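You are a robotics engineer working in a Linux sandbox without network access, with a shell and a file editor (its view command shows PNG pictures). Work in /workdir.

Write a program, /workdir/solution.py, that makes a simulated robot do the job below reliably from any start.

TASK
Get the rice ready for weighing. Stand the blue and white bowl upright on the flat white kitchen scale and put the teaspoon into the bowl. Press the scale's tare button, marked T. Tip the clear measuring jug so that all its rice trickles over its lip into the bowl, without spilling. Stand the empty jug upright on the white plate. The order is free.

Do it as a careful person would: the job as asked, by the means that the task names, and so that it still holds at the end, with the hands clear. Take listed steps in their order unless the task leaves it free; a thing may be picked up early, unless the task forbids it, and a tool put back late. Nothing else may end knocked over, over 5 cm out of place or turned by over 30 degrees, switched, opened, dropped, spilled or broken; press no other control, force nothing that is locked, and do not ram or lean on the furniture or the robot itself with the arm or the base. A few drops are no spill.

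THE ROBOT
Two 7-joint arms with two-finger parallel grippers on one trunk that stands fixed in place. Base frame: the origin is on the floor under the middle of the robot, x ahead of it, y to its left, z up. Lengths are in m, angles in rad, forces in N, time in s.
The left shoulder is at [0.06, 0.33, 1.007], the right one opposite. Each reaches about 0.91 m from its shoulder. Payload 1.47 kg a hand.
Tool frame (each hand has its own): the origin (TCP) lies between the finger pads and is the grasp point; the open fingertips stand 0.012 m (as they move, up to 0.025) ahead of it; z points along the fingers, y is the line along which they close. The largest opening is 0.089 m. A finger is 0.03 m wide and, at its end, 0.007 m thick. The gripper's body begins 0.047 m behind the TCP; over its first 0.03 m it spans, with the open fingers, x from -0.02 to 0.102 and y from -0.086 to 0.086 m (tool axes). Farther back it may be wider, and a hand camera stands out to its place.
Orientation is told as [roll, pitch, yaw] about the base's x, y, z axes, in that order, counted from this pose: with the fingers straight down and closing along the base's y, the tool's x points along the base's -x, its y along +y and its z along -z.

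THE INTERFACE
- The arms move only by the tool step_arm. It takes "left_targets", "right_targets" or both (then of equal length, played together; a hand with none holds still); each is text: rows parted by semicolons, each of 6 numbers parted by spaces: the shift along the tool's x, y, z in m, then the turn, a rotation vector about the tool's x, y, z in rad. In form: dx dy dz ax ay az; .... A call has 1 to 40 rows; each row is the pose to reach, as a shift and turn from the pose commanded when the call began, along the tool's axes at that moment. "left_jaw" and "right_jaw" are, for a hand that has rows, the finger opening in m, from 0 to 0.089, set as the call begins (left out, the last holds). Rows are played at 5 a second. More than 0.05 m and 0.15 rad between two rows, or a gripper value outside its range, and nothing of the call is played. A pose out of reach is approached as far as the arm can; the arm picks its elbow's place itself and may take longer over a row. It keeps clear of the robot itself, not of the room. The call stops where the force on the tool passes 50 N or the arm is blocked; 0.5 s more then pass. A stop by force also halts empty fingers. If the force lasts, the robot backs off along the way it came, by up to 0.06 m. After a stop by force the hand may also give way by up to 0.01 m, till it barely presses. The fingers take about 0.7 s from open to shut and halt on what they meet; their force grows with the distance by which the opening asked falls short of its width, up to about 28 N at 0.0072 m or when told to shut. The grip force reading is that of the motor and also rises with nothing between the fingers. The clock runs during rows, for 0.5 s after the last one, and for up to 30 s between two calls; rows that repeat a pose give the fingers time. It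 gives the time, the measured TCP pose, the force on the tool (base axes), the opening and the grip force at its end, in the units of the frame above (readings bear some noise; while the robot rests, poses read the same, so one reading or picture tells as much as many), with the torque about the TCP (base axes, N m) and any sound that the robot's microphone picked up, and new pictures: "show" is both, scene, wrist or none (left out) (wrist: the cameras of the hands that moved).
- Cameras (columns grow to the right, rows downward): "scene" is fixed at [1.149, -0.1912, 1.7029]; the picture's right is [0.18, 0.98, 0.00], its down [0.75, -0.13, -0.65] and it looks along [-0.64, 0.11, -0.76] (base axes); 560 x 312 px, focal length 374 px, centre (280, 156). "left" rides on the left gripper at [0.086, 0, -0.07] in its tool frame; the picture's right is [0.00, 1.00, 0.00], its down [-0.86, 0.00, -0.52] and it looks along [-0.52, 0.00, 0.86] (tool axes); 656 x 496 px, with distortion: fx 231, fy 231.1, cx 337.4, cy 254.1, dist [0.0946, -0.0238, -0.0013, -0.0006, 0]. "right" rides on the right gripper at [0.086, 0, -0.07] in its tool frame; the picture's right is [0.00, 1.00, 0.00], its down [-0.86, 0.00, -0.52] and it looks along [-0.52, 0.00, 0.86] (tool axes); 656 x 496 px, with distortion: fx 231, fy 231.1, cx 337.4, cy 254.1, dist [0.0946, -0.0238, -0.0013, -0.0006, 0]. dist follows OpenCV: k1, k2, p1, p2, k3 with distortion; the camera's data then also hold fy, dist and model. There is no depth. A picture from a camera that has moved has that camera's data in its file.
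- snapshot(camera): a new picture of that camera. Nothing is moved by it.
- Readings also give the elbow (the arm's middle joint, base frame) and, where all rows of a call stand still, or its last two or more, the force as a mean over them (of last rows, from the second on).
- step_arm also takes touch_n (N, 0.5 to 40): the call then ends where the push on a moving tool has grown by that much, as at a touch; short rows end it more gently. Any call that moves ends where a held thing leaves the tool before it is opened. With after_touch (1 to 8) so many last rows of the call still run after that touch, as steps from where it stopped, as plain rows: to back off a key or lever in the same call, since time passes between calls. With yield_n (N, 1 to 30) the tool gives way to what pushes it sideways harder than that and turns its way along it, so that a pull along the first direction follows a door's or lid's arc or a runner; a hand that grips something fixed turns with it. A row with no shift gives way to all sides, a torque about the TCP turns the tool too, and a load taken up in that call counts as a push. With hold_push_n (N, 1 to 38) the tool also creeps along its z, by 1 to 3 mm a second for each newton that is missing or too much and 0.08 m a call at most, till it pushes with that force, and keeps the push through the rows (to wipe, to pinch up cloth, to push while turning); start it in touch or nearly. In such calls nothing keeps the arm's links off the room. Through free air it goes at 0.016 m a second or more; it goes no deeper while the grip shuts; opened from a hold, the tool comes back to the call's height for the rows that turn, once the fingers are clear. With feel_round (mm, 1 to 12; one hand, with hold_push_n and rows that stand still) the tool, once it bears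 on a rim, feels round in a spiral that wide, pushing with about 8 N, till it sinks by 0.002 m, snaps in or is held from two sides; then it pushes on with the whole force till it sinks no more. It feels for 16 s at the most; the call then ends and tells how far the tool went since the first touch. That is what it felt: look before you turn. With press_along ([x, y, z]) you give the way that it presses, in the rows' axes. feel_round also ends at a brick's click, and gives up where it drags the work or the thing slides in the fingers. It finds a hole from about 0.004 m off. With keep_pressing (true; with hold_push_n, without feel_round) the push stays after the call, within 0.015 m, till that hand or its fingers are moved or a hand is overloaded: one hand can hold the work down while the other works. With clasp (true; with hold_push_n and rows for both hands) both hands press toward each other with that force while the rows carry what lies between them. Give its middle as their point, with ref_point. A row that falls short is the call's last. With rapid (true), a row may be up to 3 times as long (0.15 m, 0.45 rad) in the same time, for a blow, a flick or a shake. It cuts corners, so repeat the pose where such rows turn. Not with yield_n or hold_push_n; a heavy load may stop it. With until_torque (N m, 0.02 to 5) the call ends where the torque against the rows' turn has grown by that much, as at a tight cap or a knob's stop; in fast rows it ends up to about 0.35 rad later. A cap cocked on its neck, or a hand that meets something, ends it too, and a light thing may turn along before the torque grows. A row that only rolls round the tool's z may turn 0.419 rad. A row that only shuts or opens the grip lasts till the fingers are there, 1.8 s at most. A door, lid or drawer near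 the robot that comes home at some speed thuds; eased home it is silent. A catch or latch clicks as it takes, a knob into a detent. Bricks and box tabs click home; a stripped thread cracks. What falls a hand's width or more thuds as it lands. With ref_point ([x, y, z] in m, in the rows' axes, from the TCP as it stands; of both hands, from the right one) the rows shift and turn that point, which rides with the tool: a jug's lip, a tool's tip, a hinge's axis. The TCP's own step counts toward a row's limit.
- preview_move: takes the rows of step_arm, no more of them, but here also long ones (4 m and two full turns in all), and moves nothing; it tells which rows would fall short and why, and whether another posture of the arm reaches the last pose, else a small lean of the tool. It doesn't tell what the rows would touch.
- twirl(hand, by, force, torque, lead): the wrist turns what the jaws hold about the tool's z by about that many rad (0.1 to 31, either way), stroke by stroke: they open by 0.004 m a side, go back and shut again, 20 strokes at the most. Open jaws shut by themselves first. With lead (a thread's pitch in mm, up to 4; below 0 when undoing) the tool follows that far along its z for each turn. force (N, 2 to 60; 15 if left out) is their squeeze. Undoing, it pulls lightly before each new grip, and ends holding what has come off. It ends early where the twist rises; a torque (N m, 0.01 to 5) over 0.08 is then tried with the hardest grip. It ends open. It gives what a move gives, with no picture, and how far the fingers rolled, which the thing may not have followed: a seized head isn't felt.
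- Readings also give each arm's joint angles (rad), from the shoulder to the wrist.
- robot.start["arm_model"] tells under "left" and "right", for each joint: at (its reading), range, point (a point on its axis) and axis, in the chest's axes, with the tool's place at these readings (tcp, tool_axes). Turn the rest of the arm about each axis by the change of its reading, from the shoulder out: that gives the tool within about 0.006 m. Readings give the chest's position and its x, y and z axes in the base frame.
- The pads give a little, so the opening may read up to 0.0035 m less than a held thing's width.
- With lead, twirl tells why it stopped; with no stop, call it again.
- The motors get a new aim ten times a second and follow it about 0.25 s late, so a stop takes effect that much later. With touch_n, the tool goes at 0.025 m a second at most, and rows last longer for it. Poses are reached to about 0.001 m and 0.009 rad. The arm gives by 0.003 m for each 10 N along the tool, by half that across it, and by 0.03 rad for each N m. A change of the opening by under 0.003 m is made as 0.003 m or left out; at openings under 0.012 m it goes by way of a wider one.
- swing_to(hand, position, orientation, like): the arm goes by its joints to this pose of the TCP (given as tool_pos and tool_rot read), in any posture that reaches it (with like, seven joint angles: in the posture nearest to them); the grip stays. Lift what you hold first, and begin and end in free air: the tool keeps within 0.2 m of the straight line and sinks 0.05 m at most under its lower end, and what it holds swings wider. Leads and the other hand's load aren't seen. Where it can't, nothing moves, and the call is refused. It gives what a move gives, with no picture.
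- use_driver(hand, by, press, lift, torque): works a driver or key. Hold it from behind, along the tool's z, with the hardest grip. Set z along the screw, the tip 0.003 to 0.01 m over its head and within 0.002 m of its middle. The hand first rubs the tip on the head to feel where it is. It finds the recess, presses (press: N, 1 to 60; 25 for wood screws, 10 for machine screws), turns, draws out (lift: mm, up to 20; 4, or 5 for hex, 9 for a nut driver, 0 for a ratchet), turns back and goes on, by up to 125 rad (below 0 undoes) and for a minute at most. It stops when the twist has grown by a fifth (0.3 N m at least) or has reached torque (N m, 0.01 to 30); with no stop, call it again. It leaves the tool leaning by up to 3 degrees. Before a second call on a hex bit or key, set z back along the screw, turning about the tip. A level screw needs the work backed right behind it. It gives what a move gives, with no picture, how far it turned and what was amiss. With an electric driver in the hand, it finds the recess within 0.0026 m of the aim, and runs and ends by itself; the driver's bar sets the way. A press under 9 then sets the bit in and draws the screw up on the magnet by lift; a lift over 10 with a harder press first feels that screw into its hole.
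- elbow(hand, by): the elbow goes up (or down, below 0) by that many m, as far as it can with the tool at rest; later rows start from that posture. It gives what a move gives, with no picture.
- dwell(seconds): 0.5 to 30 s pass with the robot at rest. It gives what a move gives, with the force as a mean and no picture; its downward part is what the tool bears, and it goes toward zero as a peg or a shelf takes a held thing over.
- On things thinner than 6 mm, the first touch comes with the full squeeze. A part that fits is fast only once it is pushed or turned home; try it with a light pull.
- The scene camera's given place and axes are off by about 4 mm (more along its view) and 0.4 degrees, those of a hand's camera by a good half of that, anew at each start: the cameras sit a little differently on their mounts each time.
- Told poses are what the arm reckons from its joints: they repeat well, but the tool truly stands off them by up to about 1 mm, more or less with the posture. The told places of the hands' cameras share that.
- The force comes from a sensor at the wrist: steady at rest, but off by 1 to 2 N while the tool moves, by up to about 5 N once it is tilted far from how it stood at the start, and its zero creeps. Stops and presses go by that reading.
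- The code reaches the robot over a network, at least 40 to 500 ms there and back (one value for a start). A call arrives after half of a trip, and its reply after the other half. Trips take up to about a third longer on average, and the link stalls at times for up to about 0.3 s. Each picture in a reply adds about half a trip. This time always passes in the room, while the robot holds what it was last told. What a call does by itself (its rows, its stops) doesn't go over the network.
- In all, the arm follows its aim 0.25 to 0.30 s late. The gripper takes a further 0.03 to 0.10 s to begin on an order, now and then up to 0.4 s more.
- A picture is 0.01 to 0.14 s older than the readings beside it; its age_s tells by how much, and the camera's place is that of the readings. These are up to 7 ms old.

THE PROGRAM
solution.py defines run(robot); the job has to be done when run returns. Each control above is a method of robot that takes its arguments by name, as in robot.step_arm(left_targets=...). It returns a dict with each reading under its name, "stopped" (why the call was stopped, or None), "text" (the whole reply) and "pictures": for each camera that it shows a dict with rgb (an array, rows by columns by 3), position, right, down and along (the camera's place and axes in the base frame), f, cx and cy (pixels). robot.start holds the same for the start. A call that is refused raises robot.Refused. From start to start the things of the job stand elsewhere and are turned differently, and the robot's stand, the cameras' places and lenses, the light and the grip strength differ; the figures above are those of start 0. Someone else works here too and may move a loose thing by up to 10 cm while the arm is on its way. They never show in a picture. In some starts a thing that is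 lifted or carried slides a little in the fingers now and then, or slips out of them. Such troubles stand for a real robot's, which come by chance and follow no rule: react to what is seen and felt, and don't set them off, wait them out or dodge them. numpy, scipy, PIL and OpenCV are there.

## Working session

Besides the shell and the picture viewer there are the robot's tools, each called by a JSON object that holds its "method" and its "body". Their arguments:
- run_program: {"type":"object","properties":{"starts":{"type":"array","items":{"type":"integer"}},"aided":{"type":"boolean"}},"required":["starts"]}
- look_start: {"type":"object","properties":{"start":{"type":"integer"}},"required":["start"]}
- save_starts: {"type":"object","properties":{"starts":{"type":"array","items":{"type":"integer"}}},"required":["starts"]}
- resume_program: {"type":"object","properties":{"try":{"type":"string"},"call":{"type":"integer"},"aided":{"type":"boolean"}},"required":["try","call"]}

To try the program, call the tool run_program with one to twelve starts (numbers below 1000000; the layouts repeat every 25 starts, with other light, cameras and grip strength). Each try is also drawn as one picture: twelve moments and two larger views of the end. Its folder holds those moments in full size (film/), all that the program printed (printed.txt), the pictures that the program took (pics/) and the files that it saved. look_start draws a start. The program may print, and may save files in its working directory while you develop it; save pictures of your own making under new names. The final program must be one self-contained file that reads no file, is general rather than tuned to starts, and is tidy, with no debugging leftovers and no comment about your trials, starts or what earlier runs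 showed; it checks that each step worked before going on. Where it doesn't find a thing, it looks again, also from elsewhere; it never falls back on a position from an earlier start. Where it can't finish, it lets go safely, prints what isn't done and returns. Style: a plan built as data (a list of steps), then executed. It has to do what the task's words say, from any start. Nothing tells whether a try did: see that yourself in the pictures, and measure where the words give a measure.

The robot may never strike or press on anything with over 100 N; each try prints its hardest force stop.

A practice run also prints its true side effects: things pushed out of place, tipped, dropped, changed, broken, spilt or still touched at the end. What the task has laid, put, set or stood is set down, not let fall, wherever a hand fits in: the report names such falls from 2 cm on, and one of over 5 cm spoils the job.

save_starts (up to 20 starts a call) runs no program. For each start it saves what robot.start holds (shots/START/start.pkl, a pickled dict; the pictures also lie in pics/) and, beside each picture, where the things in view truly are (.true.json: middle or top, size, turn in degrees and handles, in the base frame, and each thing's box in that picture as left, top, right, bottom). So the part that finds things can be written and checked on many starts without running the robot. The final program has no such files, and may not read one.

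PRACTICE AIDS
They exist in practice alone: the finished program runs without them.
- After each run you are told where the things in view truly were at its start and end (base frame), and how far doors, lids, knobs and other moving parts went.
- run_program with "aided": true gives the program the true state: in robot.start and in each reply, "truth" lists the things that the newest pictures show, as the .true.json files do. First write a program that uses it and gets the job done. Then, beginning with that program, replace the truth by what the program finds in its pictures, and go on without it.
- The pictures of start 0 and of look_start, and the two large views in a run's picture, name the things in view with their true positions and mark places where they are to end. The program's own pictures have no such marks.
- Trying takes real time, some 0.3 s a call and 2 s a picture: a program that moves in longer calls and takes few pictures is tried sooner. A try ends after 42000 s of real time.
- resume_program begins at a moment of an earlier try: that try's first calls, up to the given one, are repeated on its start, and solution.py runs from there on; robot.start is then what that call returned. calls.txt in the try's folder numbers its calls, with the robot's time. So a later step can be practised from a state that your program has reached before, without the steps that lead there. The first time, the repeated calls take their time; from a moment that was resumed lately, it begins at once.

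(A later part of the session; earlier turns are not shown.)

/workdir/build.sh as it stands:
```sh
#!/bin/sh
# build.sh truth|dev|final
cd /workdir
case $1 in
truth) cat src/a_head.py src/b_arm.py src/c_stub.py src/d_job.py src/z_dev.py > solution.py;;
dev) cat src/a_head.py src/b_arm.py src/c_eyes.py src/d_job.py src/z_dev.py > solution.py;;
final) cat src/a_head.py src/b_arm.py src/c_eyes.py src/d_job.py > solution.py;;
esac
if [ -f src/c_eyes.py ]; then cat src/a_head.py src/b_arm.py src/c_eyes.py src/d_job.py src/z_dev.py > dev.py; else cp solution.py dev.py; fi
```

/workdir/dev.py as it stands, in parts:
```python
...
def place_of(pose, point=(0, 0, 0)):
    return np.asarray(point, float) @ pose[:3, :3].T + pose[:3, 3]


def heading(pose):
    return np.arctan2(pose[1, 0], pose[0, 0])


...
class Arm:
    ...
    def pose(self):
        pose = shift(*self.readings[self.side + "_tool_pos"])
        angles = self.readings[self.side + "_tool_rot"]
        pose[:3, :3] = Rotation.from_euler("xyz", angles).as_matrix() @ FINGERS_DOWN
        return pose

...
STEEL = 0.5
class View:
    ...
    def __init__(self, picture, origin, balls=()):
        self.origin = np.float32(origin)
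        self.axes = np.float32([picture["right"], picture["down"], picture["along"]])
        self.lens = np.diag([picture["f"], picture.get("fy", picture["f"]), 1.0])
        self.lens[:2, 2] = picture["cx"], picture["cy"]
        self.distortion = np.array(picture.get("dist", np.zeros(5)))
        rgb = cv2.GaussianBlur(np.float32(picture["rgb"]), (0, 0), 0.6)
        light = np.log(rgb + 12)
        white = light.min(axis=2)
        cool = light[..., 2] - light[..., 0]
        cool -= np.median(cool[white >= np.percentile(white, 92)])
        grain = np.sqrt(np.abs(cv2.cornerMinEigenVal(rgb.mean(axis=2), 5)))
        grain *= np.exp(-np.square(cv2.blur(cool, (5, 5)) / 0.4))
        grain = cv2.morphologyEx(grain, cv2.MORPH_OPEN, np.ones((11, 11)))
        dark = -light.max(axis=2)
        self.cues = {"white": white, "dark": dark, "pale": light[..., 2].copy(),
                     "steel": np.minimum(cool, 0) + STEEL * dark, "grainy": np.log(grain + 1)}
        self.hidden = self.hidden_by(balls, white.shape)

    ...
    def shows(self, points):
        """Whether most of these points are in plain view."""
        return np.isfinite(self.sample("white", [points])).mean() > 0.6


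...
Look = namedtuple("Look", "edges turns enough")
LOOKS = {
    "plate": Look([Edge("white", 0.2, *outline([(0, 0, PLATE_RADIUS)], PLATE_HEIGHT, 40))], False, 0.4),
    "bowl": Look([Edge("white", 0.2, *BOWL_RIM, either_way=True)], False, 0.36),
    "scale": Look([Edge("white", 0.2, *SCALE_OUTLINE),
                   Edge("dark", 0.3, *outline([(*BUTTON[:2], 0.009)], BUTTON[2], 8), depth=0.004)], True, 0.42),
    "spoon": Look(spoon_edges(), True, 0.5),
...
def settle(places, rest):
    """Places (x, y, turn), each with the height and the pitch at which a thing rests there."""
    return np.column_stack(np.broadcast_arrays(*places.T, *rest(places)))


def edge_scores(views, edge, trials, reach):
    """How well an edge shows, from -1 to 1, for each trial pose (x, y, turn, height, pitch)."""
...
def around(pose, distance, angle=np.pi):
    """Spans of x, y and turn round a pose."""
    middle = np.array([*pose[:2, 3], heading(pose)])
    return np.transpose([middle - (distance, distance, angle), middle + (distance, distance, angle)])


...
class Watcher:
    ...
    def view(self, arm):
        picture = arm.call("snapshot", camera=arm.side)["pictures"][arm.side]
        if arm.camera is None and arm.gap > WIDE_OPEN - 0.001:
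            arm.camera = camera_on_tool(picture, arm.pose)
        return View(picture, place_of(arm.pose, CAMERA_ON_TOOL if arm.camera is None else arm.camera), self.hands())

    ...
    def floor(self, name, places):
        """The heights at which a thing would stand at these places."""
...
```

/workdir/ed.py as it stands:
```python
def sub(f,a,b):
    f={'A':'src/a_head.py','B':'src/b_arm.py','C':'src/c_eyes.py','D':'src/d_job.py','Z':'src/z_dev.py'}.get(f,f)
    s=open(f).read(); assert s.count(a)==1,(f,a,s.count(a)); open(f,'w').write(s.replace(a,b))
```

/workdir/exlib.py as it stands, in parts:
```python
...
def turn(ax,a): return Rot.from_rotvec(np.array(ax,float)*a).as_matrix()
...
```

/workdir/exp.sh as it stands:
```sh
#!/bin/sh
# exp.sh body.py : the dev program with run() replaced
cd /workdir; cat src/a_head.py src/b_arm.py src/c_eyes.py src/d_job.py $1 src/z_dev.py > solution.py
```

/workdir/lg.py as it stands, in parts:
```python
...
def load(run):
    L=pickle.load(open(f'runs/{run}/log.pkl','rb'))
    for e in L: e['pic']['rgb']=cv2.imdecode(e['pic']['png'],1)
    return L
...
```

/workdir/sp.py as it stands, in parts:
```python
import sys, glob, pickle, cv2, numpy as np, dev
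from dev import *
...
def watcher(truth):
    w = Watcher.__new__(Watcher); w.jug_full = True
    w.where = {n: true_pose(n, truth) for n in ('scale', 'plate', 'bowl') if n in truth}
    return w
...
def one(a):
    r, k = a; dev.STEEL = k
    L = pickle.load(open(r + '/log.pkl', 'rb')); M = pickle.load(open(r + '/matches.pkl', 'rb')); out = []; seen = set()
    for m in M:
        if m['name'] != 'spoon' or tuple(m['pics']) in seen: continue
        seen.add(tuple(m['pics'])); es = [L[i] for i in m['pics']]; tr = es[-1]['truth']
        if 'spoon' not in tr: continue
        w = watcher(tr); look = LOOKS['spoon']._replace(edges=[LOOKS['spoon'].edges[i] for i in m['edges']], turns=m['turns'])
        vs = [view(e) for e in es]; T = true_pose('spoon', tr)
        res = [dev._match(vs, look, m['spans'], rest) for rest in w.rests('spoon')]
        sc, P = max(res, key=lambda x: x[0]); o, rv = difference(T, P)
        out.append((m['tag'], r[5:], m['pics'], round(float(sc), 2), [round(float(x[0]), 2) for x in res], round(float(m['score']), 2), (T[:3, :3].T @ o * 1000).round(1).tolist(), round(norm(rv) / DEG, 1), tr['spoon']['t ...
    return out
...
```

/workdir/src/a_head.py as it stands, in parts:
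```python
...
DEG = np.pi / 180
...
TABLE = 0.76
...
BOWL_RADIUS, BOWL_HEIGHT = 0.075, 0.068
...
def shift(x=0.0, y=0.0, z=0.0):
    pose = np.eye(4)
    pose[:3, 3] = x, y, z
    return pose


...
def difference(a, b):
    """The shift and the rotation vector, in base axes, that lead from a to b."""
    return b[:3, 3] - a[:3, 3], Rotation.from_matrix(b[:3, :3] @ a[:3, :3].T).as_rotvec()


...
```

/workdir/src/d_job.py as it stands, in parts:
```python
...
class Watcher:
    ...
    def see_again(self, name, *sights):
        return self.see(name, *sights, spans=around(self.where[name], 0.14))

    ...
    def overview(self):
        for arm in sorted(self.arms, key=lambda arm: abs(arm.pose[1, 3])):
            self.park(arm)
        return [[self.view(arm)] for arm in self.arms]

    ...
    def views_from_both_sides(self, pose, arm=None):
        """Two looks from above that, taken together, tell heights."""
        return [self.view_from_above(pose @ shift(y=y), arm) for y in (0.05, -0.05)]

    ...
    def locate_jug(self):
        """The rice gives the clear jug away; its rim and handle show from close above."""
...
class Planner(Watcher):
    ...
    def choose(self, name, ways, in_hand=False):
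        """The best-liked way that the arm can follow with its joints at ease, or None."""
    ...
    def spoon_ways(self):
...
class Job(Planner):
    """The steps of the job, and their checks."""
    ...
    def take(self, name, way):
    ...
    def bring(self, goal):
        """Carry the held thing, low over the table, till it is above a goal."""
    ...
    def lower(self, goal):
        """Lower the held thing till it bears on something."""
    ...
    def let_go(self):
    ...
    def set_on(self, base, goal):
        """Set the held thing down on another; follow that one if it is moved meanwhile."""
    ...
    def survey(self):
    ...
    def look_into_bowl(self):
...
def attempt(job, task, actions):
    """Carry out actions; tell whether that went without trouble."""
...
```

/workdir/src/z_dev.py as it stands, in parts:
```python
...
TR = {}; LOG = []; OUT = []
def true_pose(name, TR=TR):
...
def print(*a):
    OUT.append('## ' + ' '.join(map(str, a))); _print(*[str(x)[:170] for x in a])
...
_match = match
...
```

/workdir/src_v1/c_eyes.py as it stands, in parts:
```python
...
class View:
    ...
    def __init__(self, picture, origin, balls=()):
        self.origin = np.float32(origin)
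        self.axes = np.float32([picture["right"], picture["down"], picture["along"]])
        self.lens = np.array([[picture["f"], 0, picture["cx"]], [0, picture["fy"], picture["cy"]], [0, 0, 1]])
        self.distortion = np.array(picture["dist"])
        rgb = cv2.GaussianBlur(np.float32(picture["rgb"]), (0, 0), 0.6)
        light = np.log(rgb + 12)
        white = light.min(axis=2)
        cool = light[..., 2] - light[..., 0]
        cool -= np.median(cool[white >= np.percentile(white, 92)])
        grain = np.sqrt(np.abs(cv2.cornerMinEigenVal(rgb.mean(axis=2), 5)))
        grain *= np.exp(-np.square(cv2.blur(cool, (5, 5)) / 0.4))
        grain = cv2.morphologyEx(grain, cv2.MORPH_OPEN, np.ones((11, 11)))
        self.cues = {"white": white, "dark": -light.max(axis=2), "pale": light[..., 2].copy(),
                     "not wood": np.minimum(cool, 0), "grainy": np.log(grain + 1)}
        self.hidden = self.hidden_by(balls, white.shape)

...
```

```bash
cd /workdir && python3 - <<'E'
from ed import sub
sub('C','''        grain *= np.exp(-np.square(cv2.blur(cool, (5, 5)) / 0.4))
''','''        grey = np.exp(-np.square(cv2.blur(cool, (5, 5)) / 0.4))
''')
sub('C','''        grain = cv2.morphologyEx(grain, cv2.MORPH_OPEN, np.ones((11, 11)))
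''','''        grain = cv2.morphologyEx(grain * grey, cv2.MORPH_OPEN, np.ones((11, 11)))
        # Steel is cooler than wood, and a grey streak on white.
        steel = np.minimum(cool, 0) + STEEL * np.exp(-np.square(cool / 0.4)) * cv2.morphologyEx(white, cv2.MORPH_BLACKHAT, np.ones((41, 41)))
''')
sub('C','''        dark = -light.max(axis=2)
        self.cues = {"white": white, "dark": dark, "pale": light[..., 2].copy(),
                     "steel": np.minimum(cool, 0) + STEEL * dark, "grainy": np.log(grain + 1)}''','''        self.cues = {"white": white, "dark": -light.max(axis=2), "pale": light[..., 2].copy(),
                     "steel": steel, "grainy": np.log(grain + 1)}''')
sub('sp.py','Pool(8)','Pool(2)')
sub('sp.py',"        if m['name'] != 'spoon' or tuple(m['pics']) in seen: continue","        if m['name'] != 'spoon' or tuple(m['pics']) in seen or (np.ptp(m['spans'][0]) > .5 and not os.environ.get('WIDE')): continue")
sub('sp.py','import sys,','import os, sys,')
E
./build.sh dev; export OMP_NUM_THREADS=1 OPENBLAS_NUM_THREADS=1; time python3 sp.py 0.5,1 015,021
cat > odd.py <<'E'

def odd_goals(job, kinds, rng):
    S, B, PL = job.where['scale'], job.where['bowl'], job.where['plate']
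    j = lambda a: rng.uniform(-a, a)
    def lean(bearing):
        p = 41 * DEG
        return shift(*B[:2, 3], TABLE) @ turn(Z, bearing + j(.1)) @ shift(BOWL_RADIUS, 0, .086) @ turn(Z, j(.15)) @ turn(Y, p) @ shift(.06, 0, -.002)
    return {
        'handle': lambda: S @ shift(-.11, j(.05), .018) @ turn(Z, np.pi + j(.5)) @ turn(Y, 12 * DEG) @ shift(.04 + j(.012)),
        'head': lambda: S @ shift(-.11, .055, .018) @ turn(Z, j(.3)) @ turn(Y, -10 * DEG) @ shift(-.036 + j(.006)),
        'lean': lambda: lean(np.pi + j(.5)),
        'leanleft': lambda: lean(1.9 + j(.3)),
        'plate': lambda: PL @ turn(Z, j(3)) @ shift(j(.02), j(.02), .008),
        'side': lambda: S @ shift(-.06 + j(.02), .085, .018) @ turn(Z, np.pi / 2 + j(.5)) @ turn(Y, 12 * DEG) @ shift(.045 + j(.008)),
        'flat': lambda: shift(S[0, 3] - .13, S[1, 3] + .2, TABLE) @ turn(Z, j(3)),
    }[kinds]()


def run(robot):
    global spoon_in
    job = Job(robot); rng = np.random.default_rng(int(abs(robot.start['left_tool_pos'][0]) * 1e5)); real = spoon_in
    job.survey(); job.locate_jug()
    for k in range(3):
        if attempt(job, 'bowl', [Job.move_bowl, Job.look_at_bowl]): break
        attempt(job, 'free', [Job.recover])
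    def find(job):
        if not job.see_again('spoon', job.views_from_both_sides(job.where['spoon'])):
            print('   NOT SEEN'); job.where['spoon'] = true_pose('spoon')
    for kind in KINDS:
        for k in range(3):
            try:
                find(job)
                o, rv = difference(true_pose('spoon'), job.where['spoon'])
                print('  found', (o * 1000).round(), round(norm(rv) / DEG), 'tilt', TR['spoon']['tilt'], 'z', TR['spoon']['centre'][2])
                way = job.choose('spoon', job.spoon_ways())
                if kind == 'bowl':
                    job.take('spoon', way); job.set_on('bowl', way.course[0]); job.look_into_bowl(); print('laid', job.spoon_laid); break
                if way is None: print('   NO WAY to the bowl')
                goal = odd_goals(job, kind, rng)
                w2 = way and job.choose('spoon', [way._replace(course=[goal])])
                if w2 is None:
                    spoon_in = lambda *a: goal
                    w2 = job.choose('spoon', (w for i, w in enumerate(job.spoon_ways()) if i % 96 < 2)); spoon_in = real
                if w2 is None: print('skip', kind); break
                job.take('spoon', w2); job.bring(goal); job.lower(goal); job.let_go()
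                job.where['spoon'] = shift(*goal[:2, 3], TABLE); print('placed', kind); break
            except Trouble as t:
                spoon_in = real
                print('TROUBLE', t); attempt(job, 'free', [Job.recover])
    job.overview()
KINDS = ['handle', 'lean', 'head', 'leanleft', 'side', 'lean', 'bowl']
E
./exp.sh odd.py
```

```text
k 0.5
  move_spoon 26 good 26 scores [0.49, 0.51, 0.53, 0.54, 0.55, 0.56] med 0.64 err [ 2.  -0.2  0. ] [2.5 1.  0. ] [5.9 2.3 0. ] | bad top []
  move_spoon/take/approach/make_sure 59 good 55 scores [0.42, 0.49, 0.52, 0.52, 0.52, 0.54] med 0.7 err [ 2.6 -1.2  0. ] [2.5 1.2 0. ] [7.4 5.1 0. ] | bad top [0.54, 0.54, 0.43, 0.39]
k 1.0
  move_spoon 26 good 23 scores [0.44, 0.45, 0.45, 0.5, 0.5, 0.51] med 0.62 err [ 0.8 -0.5  0. ] [2.9 2.1 0. ] [7.1 4.1 0. ] | bad top [0.69, 0.42, 0.41]
  move_spoon/take/approach/make_sure 59 good 57 scores [0.42, 0.49, 0.49, 0.51, 0.52, 0.53] med 0.7 err [ 2.1 -1.3  0. ] [3.  1.7 0. ] [7.6 5.6 0. ] | bad top [0.64, 0.43]
real	0m33.887s
user	1m0.179s
sys	0m0.996s
```

{"method": "run_program", "body": {"starts": [3018,16,21,12], "aided": true}}

```text
start 3018: the program ran to its end; ended at 399 s after 215 calls; force stops 0; side effects: none; picture: runs/023_start3018/film.png
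truly, at the start (base frame, m): cereal bowl middle [0.426, 0.366, 0.794], turned -173.0 degrees; kitchen scale pan top [0.602, 0.12, 0.778], turned 90.0 degrees; teaspoon middle [0.423, 0.132, 0.767], turned 177.0 degrees; kitchen scale tare button middle [0.706, 0.175, 0.779], slid to -0.0 (shut 0.0, open 0.002); measuring jug middle [0.52, -0.071, 0.832], turned 12.0 degrees; side plate middle [0.54, -0.304, 0.77], turned 16.0 degrees
truly, at the end (base frame, m): cereal bowl middle [0.606, 0.113, 0.812], turned 161.0 degrees; kitchen scale pan top [0.602, 0.12, 0.778], turned 90.0 degrees; teaspoon middle [0.618, 0.09, 0.825], turned 120.0 degrees; kitchen scale tare button middle [0.706, 0.175, 0.779], slid to -0.0 (shut 0.0, open 0.002); measuring jug middle [0.52, -0.071, 0.832], turned 12.0 degrees; side plate middle [0.54, -0.304, 0.77], turned 16.0 degrees
truly, parts that move: kitchen scale tare button slides from 0 (shut) to 2 (open) mm: -0 at the start, -0 to -0 on the way, -0 at the end
  found [ 2. -1.  0.] 0 tilt 0 z 0.767
placed handle
  found [-1. -1.  1.] 2 tilt 10 z 0.776
placed lean
  found [0. 2. 5.] 2 tilt 43 z 0.807
placed head
  found [2. 0. 1.] 1 tilt 11 z 0.778
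placed leanleft
  found [ 1. -1.  6.] 1 tilt 42 z 0.806
placed side
  found [1. 4. 1.] 1 tilt 11 z 0.776
placed lean
  found [1. 1. 5.] 1 tilt 43 z 0.807
TROUBLE the spoon does not show where it was seen
  found [1. 1. 5.] 1 tilt 43 z 0.807
laid True

start 16: the program ran to its end; ended at 448 s after 285 calls; force stops 0; side effects: teaspoon was dropped, not set down; teaspoon was let fall 9 cm into its place; picture: runs/023_start16/film.png
truly, at the start (base frame, m): cereal bowl middle [0.628, 0.501, 0.794], turned -108.0 degrees; kitchen scale pan top [0.702, 0.12, 0.778], turned 90.0 degrees; teaspoon middle [0.523, 0.267, 0.767], turned -46.0 degrees; kitchen scale tare button middle [0.806, 0.175, 0.779], slid to -0.0 (shut 0.0, open 0.002); measuring jug middle [0.6, -0.045, 0.832], turned 179.0 degrees; side plate middle [0.649, -0.294, 0.77], turned -9.0 degrees
truly, at the end (base frame, m): cereal bowl middle [0.708, 0.12, 0.812], turned -143.0 degrees; kitchen scale pan top [0.702, 0.12, 0.778], turned 90.0 degrees; teaspoon middle [0.666, 0.248, 0.77], turned 111.0 degrees; kitchen scale tare button middle [0.806, 0.175, 0.779], slid to -0.0 (shut 0.0, open 0.002); measuring jug middle [0.6, -0.045, 0.832], turned 179.0 degrees; side plate middle [0.649, -0.294, 0.77], turned -9.0 degrees
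truly, parts that move: kitchen scale tare button slides from 0 (shut) to 2 (open) mm: -0 at the start, -0 to -0 on the way, -0 at the end
  found [2. 1. 0.] 2 tilt 0 z 0.767
placed handle
  found [-1.  4. -0.] 1 tilt 11 z 0.776
placed lean
   NOT SEEN
  found [0. 0. 0.] 0 tilt 45 z 0.809
placed head
  found [4. 2. 1.] 1 tilt 10 z 0.778
placed leanleft
  found [1. 4. 4.] 3 tilt 44 z 0.808
TROUBLE stopped in row 1 (left hand): the held thing left the tool; the commanded pose is now the measured one
  found [0. 4. 6.] 4 tilt 175 z 0.77
TROUBLE the spoon is not in the fingers
  found [0. 4. 6.] 4 tilt 175 z 0.77
TROUBLE the spoon is not in the fingers
  found [-0.  4.  6.] 4 tilt 175 z 0.77
TROUBLE the spoon is not in the fingers
  found [-0.  4.  6.] 4 tilt 175 z 0.77
TROUBLE the spoon is not in the fingers
  found [-0.  4.  6.] 4 tilt 175 z 0.77
TROUBLE the spoon is not in the fingers
  found [0. 4. 6.] 4 tilt 175 z 0.77
TROUBLE the spoon is not in the fingers
  found [-0.  4.  6.] 4 tilt 175 z 0.77
TROUBLE the spoon is not in the fingers
  found [0. 4. 6.] 4 tilt 175 z 0.77
TROUBLE the spoon is not in the fingers

start 21: the program ran to its end; ended at 415 s after 250 calls; force stops 0; side effects: none; picture: runs/023_start21/film.png
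truly, at the start (base frame, m): cereal bowl middle [0.556, 0.329, 0.794], turned 122.0 degrees; kitchen scale pan top [0.652, 0.12, 0.778], turned 90.0 degrees; teaspoon middle [0.473, -0.033, 0.767], turned -93.0 degrees; kitchen scale tare button middle [0.756, 0.175, 0.779], slid to -0.0 (shut 0.0, open 0.002); measuring jug middle [0.635, -0.1, 0.832], turned 180.0 degrees; side plate middle [0.571, -0.313, 0.77], turned 123.0 degrees
truly, at the end (base frame, m): cereal bowl middle [0.659, 0.114, 0.812], turned 100.0 degrees; kitchen scale pan top [0.652, 0.12, 0.778], turned 90.0 degrees; teaspoon middle [0.668, 0.144, 0.826], turned -120.0 degrees; kitchen scale tare button middle [0.756, 0.175, 0.779], slid to -0.0 (shut 0.0, open 0.002); measuring jug middle [0.635, -0.1, 0.832], turned 180.0 degrees; side plate middle [0.571, -0.313, 0.77], turned 123.0 degrees
truly, parts that move: kitchen scale tare button slides from 0 (shut) to 2 (open) mm: -0 at the start, -0 to -0 on the way, -0 at the end
  found [-1.  2.  0.] 2 tilt 0 z 0.767
placed handle
  found [  1.   0. -17.] 17 tilt 30 z 0.795
TROUBLE the spoon does not show where it was seen
  found [-1.  2.  9.] 7 tilt 30 z 0.795
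TROUBLE swing_to was refused: it found no way there; nothing moved
  found [-2.  2.  9.] 7 tilt 30 z 0.795
TROUBLE the spoon is not in the fingers
   NOT SEEN
  found [0. 0. 0.] 0 tilt 50 z 0.812
TROUBLE the spoon does not show where it was seen
   NOT SEEN
  found [0. 0. 0.] 0 tilt 50 z 0.812
placed head
  found [ 5.  1. -0.] 2 tilt 11 z 0.778
placed leanleft
  found [1. 3. 3.] 4 tilt 41 z 0.806
TROUBLE the spoon does not show where it was seen
   NOT SEEN
  found [0. 0. 0.] 0 tilt 41 z 0.806
placed side
  found [-0.  4. -1.] 4 tilt 13 z 0.776
placed lean
   NOT SEEN
  found [0. 0. 0.] 0 tilt 41 z 0.806
laid True

start 12: the program ran to its end; ended at 442 s after 239 calls; force stops 0; side effects: none; picture: runs/023_start12/film.png
truly, at the start (base frame, m): cereal bowl middle [0.46, 0.42, 0.794], turned -123.0 degrees; kitchen scale pan top [0.602, 0.02, 0.778], turned 90.0 degrees; teaspoon middle [0.437, -0.126, 0.767], turned -82.0 degrees; kitchen scale tare button middle [0.706, 0.075, 0.779], slid to -0.0 (shut 0.0, open 0.002); measuring jug middle [0.64, -0.186, 0.832], turned -146.0 degrees; side plate middle [0.545, -0.436, 0.77], turned -73.0 degrees
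truly, at the end (base frame, m): cereal bowl middle [0.604, 0.016, 0.812], turned -166.0 degrees; kitchen scale pan top [0.602, 0.02, 0.778], turned 90.0 degrees; teaspoon middle [0.622, -0.003, 0.824], turned 136.0 degrees; kitchen scale tare button middle [0.706, 0.075, 0.779], slid to -0.0 (shut 0.0, open 0.002); measuring jug middle [0.64, -0.186, 0.832], turned -146.0 degrees; side plate middle [0.545, -0.436, 0.77], turned -73.0 degrees
truly, parts that move: kitchen scale tare button slides from 0 (shut) to 2 (open) mm: -0 at the start, -0 to -0 on the way, -0 at the end
   NOT SEEN
  found [0. 0. 0.] 0 tilt 0 z 0.767
placed handle
  found [-1.  1. -0.] 1 tilt 11 z 0.776
placed lean
   NOT SEEN
  found [0. 0. 0.] 0 tilt 45 z 0.809
TROUBLE the spoon does not show where it was seen
   NOT SEEN
  found [0. 0. 0.] 0 tilt 45 z 0.809
placed head
  found [-1.  1. -0.] 3 tilt 11 z 0.778
placed leanleft
  found [ 2. -2.  3.] 4 tilt 46 z 0.809
TROUBLE the spoon does not show where it was seen
  found [2. 0. 3.] 4 tilt 46 z 0.809
placed side
  found [1. 3. 1.] 0 tilt 11 z 0.776
placed lean
   NOT SEEN
  found [0. 0. 0.] 0 tilt 47 z 0.81
TROUBLE the spoon does not show where it was seen
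   NOT SEEN
  found [0. 0. 0.] 0 tilt 47 z 0.81
laid True
```

```bash
cd /workdir && cat > spv.py <<'E'
import sys, pickle, cv2, numpy as np, dev
from dev import *
from sp import view
# spv.py run:pic ...   crops round the true spoon with the model's edges, and the cue
tiles = []
for a in sys.argv[1:]:
    r, i = a.split(':'); L = pickle.load(open(f'runs/{r}/log.pkl', 'rb')); 
    for i in map(int, i.split(',')):
        e = L[i]; v = view(e); T = true_pose('spoon', e['truth']); im = cv2.imdecode(e['pic']['png'], 1)[..., ::-1]
        def pr(P):
            q = (P - v.origin) @ v.axes.T
            return cv2.projectPoints(np.float64(q), np.zeros(3), np.zeros(3), v.lens, v.distortion)[0][:, 0]
        pts = pr(place_of(T, np.vstack([ed.points for ed in LOOKS['spoon'].edges]))); c = (pts.min(0) + pts.max(0)) / 2; h = max(np.ptp(pts, axis=0)) * .65 + 6; s = 150 / h
        A = np.array([[s, 0, 150 - c[0] * s], [0, s, 150 - c[1] * s]])
        t = cv2.warpAffine(np.ascontiguousarray(im), A, (300, 300), flags=cv2.INTER_CUBIC)
        q = cv2.warpAffine(np.uint8(np.clip(v.cues['steel'] * 130 + 150, 0, 255)), A, (300, 300), flags=cv2.INTER_CUBIC); q = np.dstack([q] * 3)
        for p in pts * s + A[:, 2]: cv2.circle(q, tuple(int(x) for x in p.round()), 1, (0, 0, 255), -1)
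        cv2.putText(t, f'{r[9:]}:{i}', (3, 14), 0, .5, (0, 255, 255), 1); tiles.append(np.hstack([t, q]))
while len(tiles) % 3: tiles.append(tiles[0] * 0)
cv2.imwrite('v/a.png', np.vstack([np.hstack(tiles[i:i + 3]) for i in range(0, len(tiles), 3)]))
E
export OMP_NUM_THREADS=1 OPENBLAS_NUM_THREADS=1; ls -la runs/023_*/log.pkl; python3 sp.py 0.5 023 v | sed 's/np.float64//g' | grep "^(" | grep -v make_sure | cut -c1-150
```

```text
-rw-r--r-- 1 agent agent 44244940 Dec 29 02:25 runs/023_start12/log.pkl
-rw-r--r-- 1 agent agent 52312301 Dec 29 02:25 runs/023_start16/log.pkl
-rw-r--r-- 1 agent agent 43785386 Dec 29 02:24 runs/023_start21/log.pkl
-rw-r--r-- 1 agent agent 40760476 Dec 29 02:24 runs/023_start3018/log.pkl
('find', '023_start12', [19, 20], 0.5, [0.5, 0.5], 0.5, [1.1, 0.4, 0.0], (0.1), 0)
('find', '023_start12', [27, 28], 0.64, [0.64, 0.64], 0.64, [0.9, -0.4, 0.1], (0.9), 11)
('find', '023_start12', [34, 35], 0.36, [0.25, 0.36], 0.25, [-9.2, 0.1, -0.2], (0.6), 45)
('find', '023_start12', [40, 41], 0.44, [0.29, 0.44], 0.29, [-2.0, 1.8, 1.7], (2.6), 45)
('find', '023_start12', [47, 48], 0.55, [0.55, 0.55], 0.54, [-0.9, 0.5, 1.2], (2.5), 11)
('find', '023_start12', [55, 56], 0.52, [0.38, 0.52], 0.38, [-3.4, -1.3, 0.1], (3.7), 46)
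('find', '023_start12', [61, 62], 0.59, [0.29, 0.59], 0.29, [-2.2, -2.3, 1.4], (3.5), 46)
('find', '023_start12', [68, 69], 0.64, [0.64, 0.64], 0.64, [2.2, -1.4, 1.1], (0.2), 11)
('find', '023_start12', [76, 77], 0.31, [0.21, 0.31], 0.21, [-123.1, -61.3, -38.1], (134.4), 47)
('find', '023_start12', [82, 83], 0.35, [0.23, 0.35], 0.23, [-5.9, 1.1, 1.3], (2.4), 47)
('find', '023_start16', [20, 21], 0.72, [0.72, 0.72], 0.72, [1.0, 1.8, 0.0], (1.5), 0)
('find', '023_start16', [27, 28], 0.71, [0.71, 0.71], 0.71, [2.2, -3.2, 0.4], (1.0), 11)
('find', '023_start16', [34, 35], 0.48, [0.26, 0.48], 0.26, [-1.4, -2.6, 2.2], (2.6), 45)
('find', '023_start16', [41, 42], 0.63, [0.63, 0.63], 0.63, [4.3, 2.6, 0.3], (0.8), 10)
('find', '023_start16', [48, 49], 0.51, [0.27, 0.51], 0.27, [1.0, -3.0, 1.6], (4.2), 44)
('find', '023_start16', [55, 56], 0.66, [0.66, 0.64], 0.66, [3.5, -1.8, 5.9], (3.4), 175)
('find', '023_start16', [62, 63], 0.67, [0.67, 0.65], 0.67, [2.8, -1.6, 6.4], (4.1), 175)
('find', '023_start16', [70, 71], 0.69, [0.69, 0.68], 0.69, [3.1, -1.2, 6.4], (4.1), 175)
('find', '023_start16', [77, 78], 0.68, [0.68, 0.64], 0.68, [3.1, -1.4, 6.4], (4.1), 175)
('find', '023_start16', [84, 85], 0.68, [0.68, 0.64], 0.68, [3.3, -1.5, 6.4], (4.1), 175)
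('find', '023_start16', [91, 92], 0.69, [0.69, 0.68], 0.69, [3.0, -1.8, 6.4], (4.1), 175)
('find', '023_start16', [98, 99], 0.68, [0.68, 0.65], 0.68, [3.2, -1.1, 6.4], (4.1), 175)
('find', '023_start16', [105, 106], 0.68, [0.68, 0.63], 0.68, [2.8, -1.4, 6.4], (4.1), 175)
('find', '023_start21', [19, 20], 0.52, [0.52, 0.52], 0.52, [-1.4, -1.1, 0.0], (1.8), 0)
('find', '023_start21', [27, 28], 0.56, [0.56, 0.55], 0.56, [8.9, -0.8, -15.0], (17.3), 30)
('find', '023_start21', [33, 34], 0.51, [0.46, 0.51], 0.46, [-2.9, -1.1, 9.0], (7.0), 30)
('find', '023_start21', [35, 36], 0.5, [0.49, 0.5], 0.49, [-1.9, -1.2, 9.5], (7.1), 30)
('find', '023_start21', [43, 44], 0.37, [0.25, 0.37], 0.25, [-4.1, -1.9, -0.4], (5.7), 50)
('find', '023_start21', [49, 50], 0.36, [0.21, 0.36], 0.21, [-3.3, -1.9, 0.6], (5.5), 50)
('find', '023_start21', [56, 57], 0.57, [0.57, 0.57], 0.57, [4.6, -0.0, -1.1], (2.2), 11)
('find', '023_start21', [64, 65], 0.52, [0.33, 0.52], 0.33, [1.1, -2.7, 0.8], (4.7), 41)
('find', '023_start21', [70, 71], 0.48, [0.31, 0.48], 0.31, [0.2, -3.6, -0.0], (5.1), 41)
('find', '023_start21', [78, 79], 0.64, [0.64, 0.64], 0.64, [4.3, -1.3, 0.3], (3.7), 13)
('find', '023_start21', [86, 87], 0.46, [0.3, 0.46], 0.29, [1.4, -1.3, 1.0], (2.5), 41)
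('find', '023_start3018', [19, 20], 0.61, [0.61, 0.61], 0.61, [-1.5, 0.4, 0.0], (0.2), 0)
('find', '023_start3018', [27, 28], 0.6, [0.6, 0.6], 0.6, [1.1, 0.6, 0.9], (1.5), 10)
('find', '023_start3018', [35, 36], 0.51, [0.31, 0.51], 0.31, [-2.2, -0.7, 0.1], (2.8), 43)
('find', '023_start3018', [42, 43], 0.51, [0.51, 0.51], 0.51, [2.1, 0.1, 0.6], (0.7), 11)
('find', '023_start3018', [49, 50], 0.59, [0.47, 0.59], 0.47, [-2.8, -0.9, 1.0], (1.6), 42)
('find', '023_start3018', [56, 57], 0.71, [0.71, 0.71], 0.71, [4.1, -0.7, 1.4], (0.9), 11)
('find', '023_start3018', [63, 64], 0.52, [0.36, 0.52], 0.36, [-2.2, -0.5, 0.1], (2.8), 43)
('find', '023_start3018', [70, 71], 0.56, [0.31, 0.56], 0.31, [-1.2, -1.4, 1.0], (3.0), 43)
```

```bash
cd /workdir && python3 spv.py 023_start12:19,20,34,35,76,77 023_start21:27,28,43,44 023_start16:55,56 023_start3018:42,43,35
```

```text
(no output)
```

View /workdir/v/a.png

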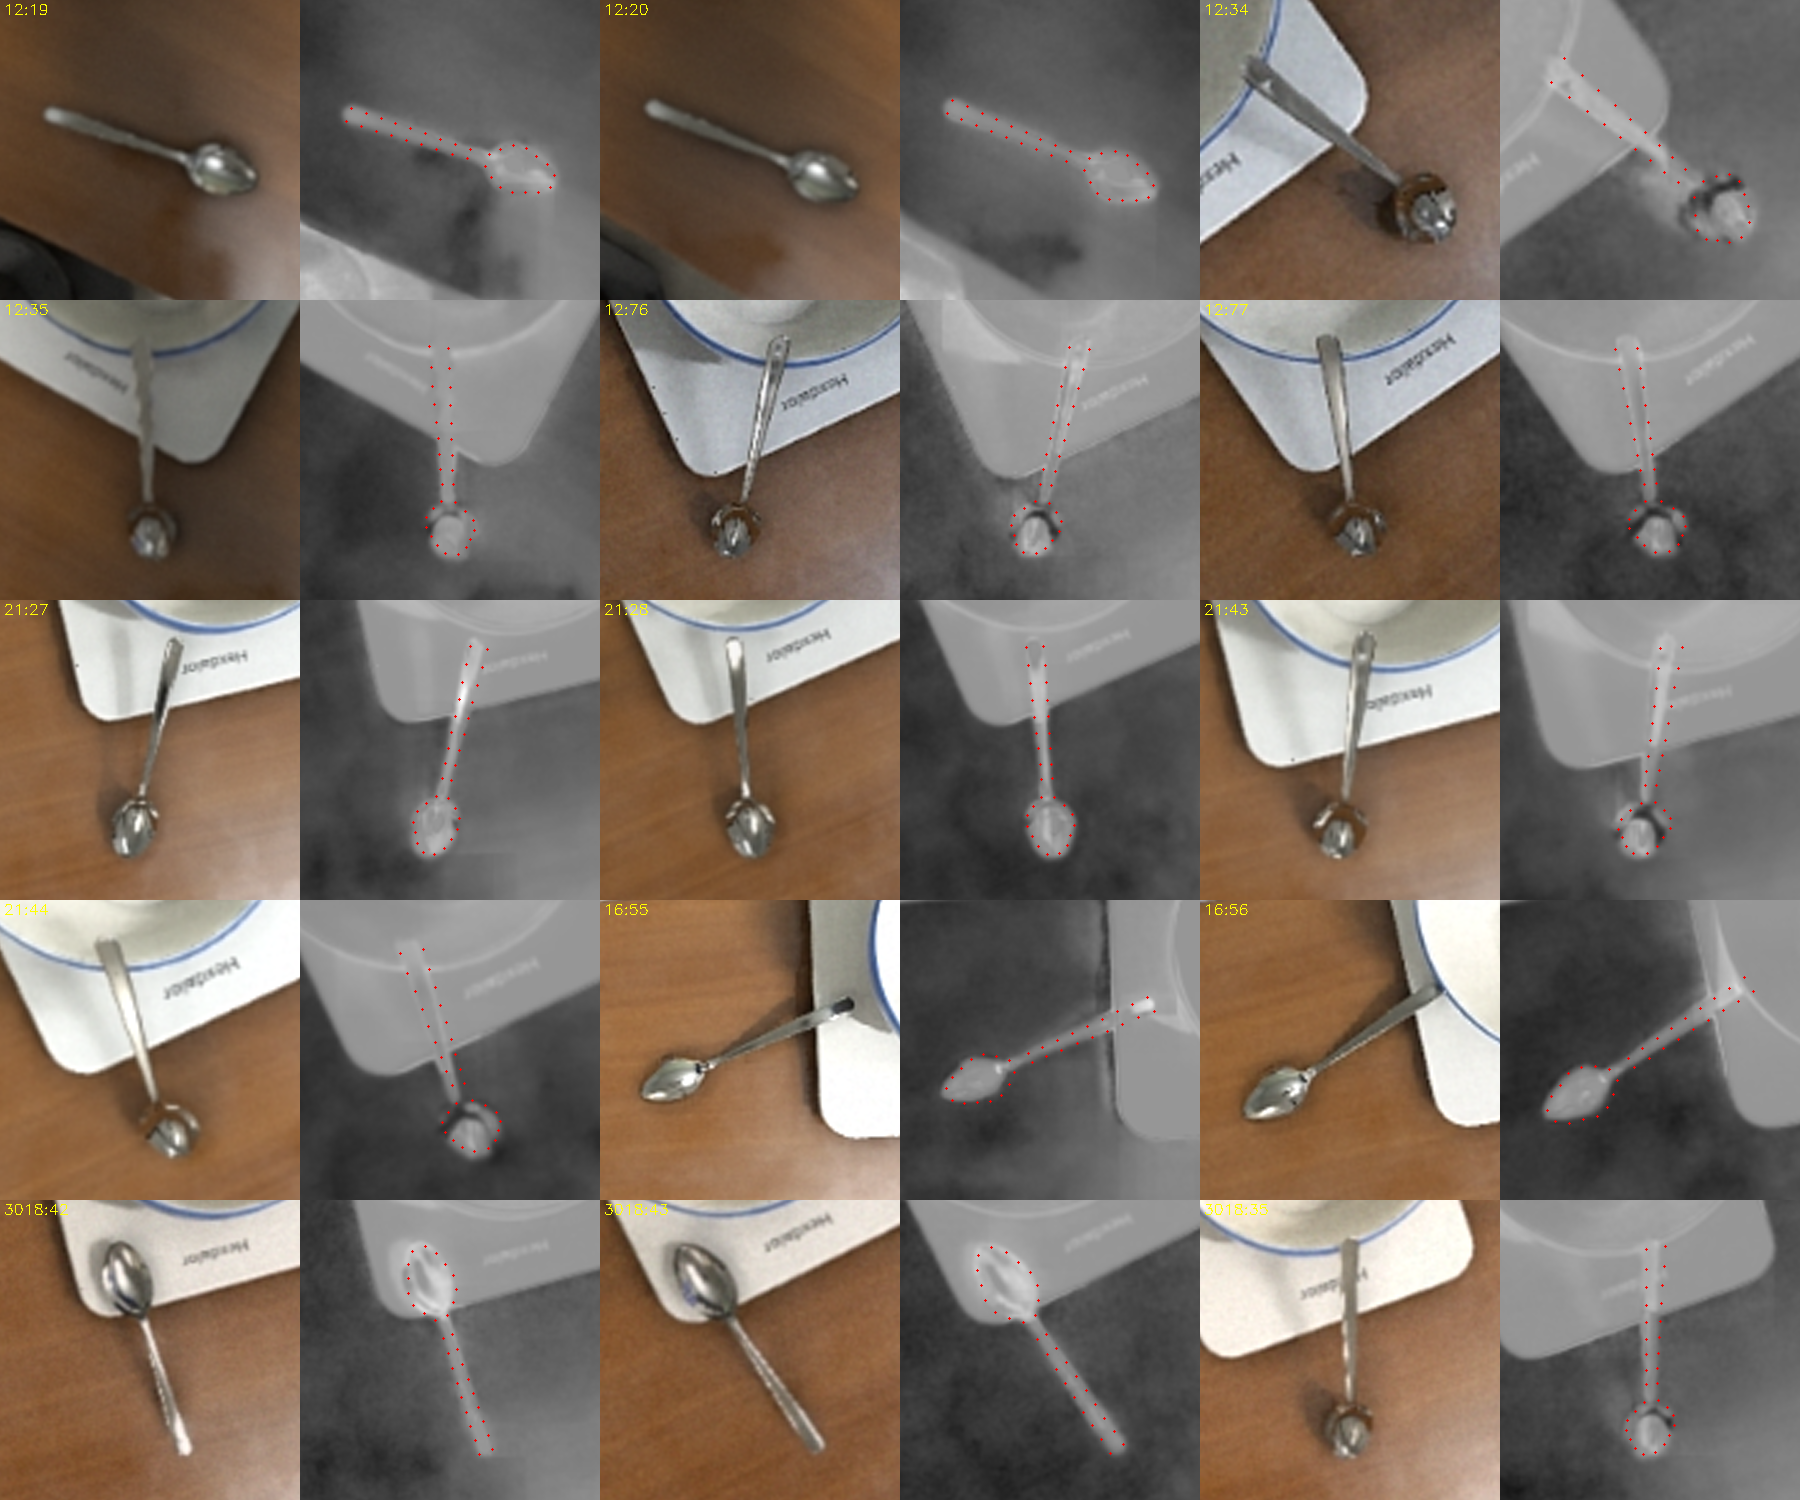

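```bash
cd /workdir && cp src/z_dev.py /tmp/z.py && cp src_v4/[abcd]*.py src/ && python3 - <<'E'
from ed import sub
sub('Z','''edge_scores(views, e, settle(tr, floor), .002)''','''edge_scores(views, pitched(e, pitch), tr, floor(tr), .002)''')
sub('Z','''def match(views, look, spans, floor):
    t0 = time.process_time(); sc, P = _match(views, look, spans, floor)''','''def match(views, look, spans, floor, pitch=0.0):
    t0 = time.process_time(); sc, P = _match(views, look, spans, floor, pitch)''')
sub('A','''def wrap(angle):''','''def pitch_of(pose):
    return -np.arcsin(pose[2, 0])


def wrap(angle):''')
sub('C','''def match(views, look, spans, floor):''','''def stance(pitch):
    """A thing with one end raised, in the frame of the floor under its middle."""
    return shift(z=0.06 * abs(np.sin(pitch))) @ turn(Y, pitch)


def pitched(edge, pitch):
    return edge._replace(points=place_of(stance(pitch), edge.points), normals=place_of(turn(Y, pitch), edge.normals))


def match(views, look, spans, floor, pitch=0.0):''')
sub('C','''    stride = np.array([0.008, 0.008, 0.008 / 0.07])
''','''    look = look._replace(edges=[pitched(edge, pitch) for edge in look.edges])
    stride = np.array([0.008, 0.008, 0.008 / 0.07])
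''')
sub('C','''shift(x, y, floor(best)[0]) @ turn(Z, angle)''','''shift(x, y, floor(best)[0]) @ turn(Z, angle) @ stance(pitch)''')
E
./build.sh dev; cat > sp2.py <<'E'
import os, sys, glob, pickle, cv2, numpy as np, dev
from dev import *
from multiprocessing import Pool
from sp import watcher, view
cv2.setNumThreads(1)
def cases():
    if os.path.exists('v/cases.pkl'): return pickle.load(open('v/cases.pkl', 'rb'))
    C = []
    for r in sorted(glob.glob('runs/023_*') + glob.glob('runs/02[4-9]_*')):
        if not os.path.exists(r + '/log.pkl'): continue
        L = pickle.load(open(r + '/log.pkl', 'rb')); M = pickle.load(open(r + '/matches.pkl', 'rb')); seen = set()
        for m in M:
            if not m['name'].endswith('spoon') or tuple(m['pics']) in seen or np.ptp(m['spans'][0]) > .5: continue
            seen.add(tuple(m['pics'])); es = [L[i] for i in m['pics']]; t = es[-1]['truth']['spoon']
            key = (r, len(es), round(es[-1]['origin'][2], 1), tuple(t['centre']))
            if key in seen: continue
            seen.add(key); C.append(dict(run=r[5:], pics=m['pics'], es=es, spans=m['spans'], edges=m['edges'], turns=m['turns']))
    pickle.dump(C, open('v/cases.pkl', 'wb')); return C
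E0 = LOOKS['spoon'].edges
def add_cues(v, e):
    p = cv2.imdecode(e['pic']['png'], 1); nw = v.cues['not wood']; white = v.cues['white']; K = lambda n: np.ones((n, n))
    for n in (9, 15):
        ground = cv2.morphologyEx(cv2.morphologyEx(nw, cv2.MORPH_OPEN, K(5)), cv2.MORPH_CLOSE, K(n))
        v.cues[f'm{n}'] = np.maximum(nw, ground + np.exp(-np.square(ground / .3)) * cv2.morphologyEx(white, cv2.MORPH_BLACKHAT, K(41)))
    level = np.percentile(white, 92)
    ground = cv2.morphologyEx(cv2.morphologyEx(white, cv2.MORPH_OPEN, K(9)), cv2.MORPH_CLOSE, K(25))
    w = np.float32(np.clip((ground - level + .7) / .3, 0, 1))
    v.cues['g'] = (1 - w) * nw + w * np.maximum(ground - white, 0)
    v.cues['th'] = nw + np.abs(white - cv2.medianBlur(np.uint8(white * 40), 41) / np.float32(40))
    v.cues['md'] = np.abs(white - cv2.medianBlur(np.uint8(white * 40), 41) / np.float32(40))
    v.cues['pd'] = np.abs(v.cues['pale'] - cv2.medianBlur(np.uint8(v.cues['pale'] * 40), 41) / np.float32(40))
VAR = {
    'old': lambda: E0,
    'pale': lambda: [e._replace(cue='pale', either_way=True, contrast=.1) for e in E0],
    'mix': lambda: E0[:2] + [e._replace(cue='pale', either_way=True, contrast=.1) for e in E0[2:]],
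    **{c: (lambda c=c: [e._replace(cue=c) for e in E0]) for c in ('m9', 'm15', 'g', 'th', 'md', 'pd')},
}
PITCHES = np.array([0, 11, -11, 28, 43]) * DEG
def one(a):
    c, names = a; es = c['es']; tr = es[-1]['truth']; w = watcher(tr); T = true_pose('spoon', tr); vs = [view(e) for e in es]; out = {}
    for v, e in zip(vs, es): add_cues(v, e)
    for n in names:
        ed = VAR[n](); fl = partial(w.floor, 'spoon'); t = tr['spoon']['tilt']; tp = pitch_of(T)
        if len(es) == 2:
            look = Look(ed, True, .3); res = [dev._match(vs, look, around(T, .1), fl, p) for p in PITCHES]
        else:
            ed2 = [e for e in ed if vs[0].shows(place_of(T, e.points))] or ed
            look = Look(ed2, len(ed2) == 4, .3); res = [dev._match(vs, look, around(T, .03, .3), fl, PITCHES[np.argmin(abs(PITCHES - tp))])]
        sc, P = max(res, key=lambda x: x[0]); o = (turn(Z, -heading(T))[:3, :3] @ difference(T, P)[0] * 1000)
        out[n] = (round(float(sc), 2), o.round().astype(int).tolist(), round(wrap(heading(P) - heading(T)) / DEG), round(pitch_of(P) / DEG))
    return c['run'], c['pics'], t, round(tp / DEG), out
if __name__ == '__main__':
    names = sys.argv[1].split(','); C = cases(); R = Pool(2).map(one, [(c, names) for c in C], 1)
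    for n in names:
        for k in (2, 1):
            X = [(r, r[4][n]) for r in R if len(r[1]) == k]; ok = lambda x: abs(x[1][1]) < 6 and abs(x[1][0]) < 12 and abs(x[2]) < 8
            print(n, k, 'good', sum(ok(x) for _, x in X), 'of', len(X), 'low', sorted(x[0] for _, x in X if ok(x))[:8], 'med', np.median([x[0] for _, x in X]), 'bad', [(r[0][9:], r[1][0], x[0]) for r, x in X if not ok(x)][:9], 'pitch off', [(r[3], x[3]) for r, x in X if ok(x) and abs(r[3] - x[3]) > 9])
    if len(sys.argv) > 2:
        for r in R: print(r)
E
export OMP_NUM_THREADS=1 OPENBLAS_NUM_THREADS=1; time timeout 560 python3 sp2.py old,pale,mix,m9,m15,g,th,md,pd
```

```text
old 2 good 18 of 27 low [0.32, 0.36, 0.38, 0.38, 0.39, 0.41, 0.41, 0.44] med 0.41 bad [('12', 34, 0.28), ('12', 68, 0.59), ('12', 76, 0.26), ('16', 41, 0.39), ('16', 48, 0.35), ('21', 43, 0.24), ('21', 56, 0.39), ('3018', 42, 0.37), ('3018', 56, 0.6)] pitch off [(11, -11), (30, 43), (13, 28), (10, 0)]
old 1 good 46 of 54 low [0.25, 0.27, 0.28, 0.29, 0.3, 0.3, 0.32, 0.33] med 0.42 bad [('12', 54, 0.38), ('16', 39, 0.32), ('16', 53, 0.35), ('21', 48, 0.25), ('21', 69, 0.36), ('21', 91, 0.34), ('3018', 48, 0.49), ('3018', 68, 0.41)] pitch off []
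pale 2 good 17 of 27 low [0.23, 0.25, 0.28, 0.31, 0.32, 0.33, 0.34, 0.34] med 0.32 bad [('12', 34, 0.24), ('12', 55, 0.26), ('12', 76, 0.24), ('16', 27, 0.36), ('16', 34, 0.23), ('16', 48, 0.24), ('21', 43, 0.23), ('21', 64, 0.27), ('21', 86, 0.24)] pitch off [(11, -11), (0, 11), (0, 11), (30, 43), (10, 28), (11, 0), (43, 28)]
pale 1 good 51 of 54 low [0.24, 0.28, 0.28, 0.29, 0.29, 0.29, 0.3, 0.3] med 0.35 bad [('12', 46, 0.22), ('16', 40, 0.31), ('3018', 54, 0.36)] pitch off []
mix 2 good 22 of 27 low [0.28, 0.33, 0.38, 0.4, 0.4, 0.41, 0.43, 0.46] med 0.48 bad [('12', 47, 0.3), ('12', 76, 0.35), ('16', 41, 0.33), ('21', 56, 0.34), ('3018', 42, 0.35)] pitch off [(11, 0)]
mix 1 good 50 of 54 low [0.29, 0.32, 0.35, 0.35, 0.36, 0.39, 0.41, 0.41] med 0.46 bad [('12', 54, 0.3), ('16', 46, 0.3), ('3018', 47, 0.33), ('3018', 48, 0.34)] pitch off []
m9 2 good 27 of 27 low [0.39, 0.41, 0.42, 0.48, 0.48, 0.51, 0.51, 0.54] med 0.58 bad [] pitch off [(0, -11), (13, 28), (41, 28), (10, -11), (42, 28)]
m9 1 good 51 of 54 low [0.43, 0.46, 0.46, 0.47, 0.51, 0.51, 0.51, 0.53] med 0.655 bad [('12', 81, 0.35), ('21', 48, 0.33), ('21', 55, 0.38)] pitch off []
m15 2 good 25 of 27 low [0.4, 0.4, 0.42, 0.46, 0.46, 0.5, 0.51, 0.53] med 0.57 bad [('12', 68, 0.58), ('3018', 56, 0.71)] pitch off [(0, -11), (13, 28), (41, 28), (10, -11)]
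m15 1 good 51 of 54 low [0.44, 0.45, 0.45, 0.49, 0.5, 0.51, 0.53, 0.56] med 0.64 bad [('12', 81, 0.36), ('21', 48, 0.33), ('21', 55, 0.38)] pitch off []
g 2 good 27 of 27 low [0.33, 0.35, 0.37, 0.47, 0.47, 0.49, 0.49, 0.5] med 0.59 bad [] pitch off [(41, 28), (11, 0)]
g 1 good 54 of 54 low [0.26, 0.31, 0.33, 0.33, 0.39, 0.43, 0.43, 0.46] med 0.61 bad [] pitch off []
th 2 good 21 of 27 low [0.44, 0.49, 0.5, 0.51, 0.53, 0.55, 0.55, 0.56] med 0.56 bad [('12', 34, 0.39), ('12', 47, 0.45), ('12', 76, 0.46), ('16', 41, 0.45), ('21', 43, 0.44), ('3018', 42, 0.45)] pitch off [(6, 43), (0, -11), (42, 28), (11, 0)]
th 1 good 53 of 54 low [0.39, 0.46, 0.47, 0.51, 0.51, 0.52, 0.52, 0.54] med 0.62 bad [('3018', 47, 0.52)] pitch off []
md 2 good 13 of 27 low [0.38, 0.4, 0.4, 0.4, 0.41, 0.43, 0.45, 0.45] med 0.43 bad [('12', 34, 0.38), ('12', 47, 0.41), ('12', 55, 0.47), ('12', 68, 0.53), ('12', 76, 0.38), ('16', 34, 0.39), ('16', 41, 0.4), ('16', 48, 0.47), ('16', 55, 0.51)] pitch off [(11, -11), (11, -11), (10, -11), (-11, 0), (11, 0)]
md 1 good 48 of 54 low [0.34, 0.37, 0.4, 0.41, 0.42, 0.42, 0.43, 0.43] med 0.48 bad [('16', 25, 0.5), ('16', 60, 0.45), ('21', 83, 0.38), ('21', 84, 0.44), ('3018', 47, 0.46), ('3018', 54, 0.35)] pitch off []
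pd 2 good 11 of 27 low [0.39, 0.4, 0.41, 0.43, 0.45, 0.46, 0.46, 0.47] med 0.43 bad [('12', 34, 0.38), ('12', 47, 0.4), ('12', 55, 0.48), ('12', 68, 0.53), ('12', 76, 0.39), ('16', 27, 0.41), ('16', 34, 0.39), ('16', 41, 0.4), ('16', 48, 0.47)] pitch off [(11, -11), (10, -11), (11, 0)]
pd 1 good 43 of 54 low [0.34, 0.38, 0.4, 0.4, 0.44, 0.44, 0.44, 0.44] med 0.48 bad [('12', 54, 0.39), ('12', 74, 0.43), ('16', 25, 0.5), ('16', 47, 0.37), ('16', 60, 0.45), ('21', 61, 0.45), ('21', 83, 0.38), ('21', 84, 0.37), ('3018', 47, 0.44)] pitch off []
real	3m44.197s
user	6m55.192s
sys	0m10.573s
```

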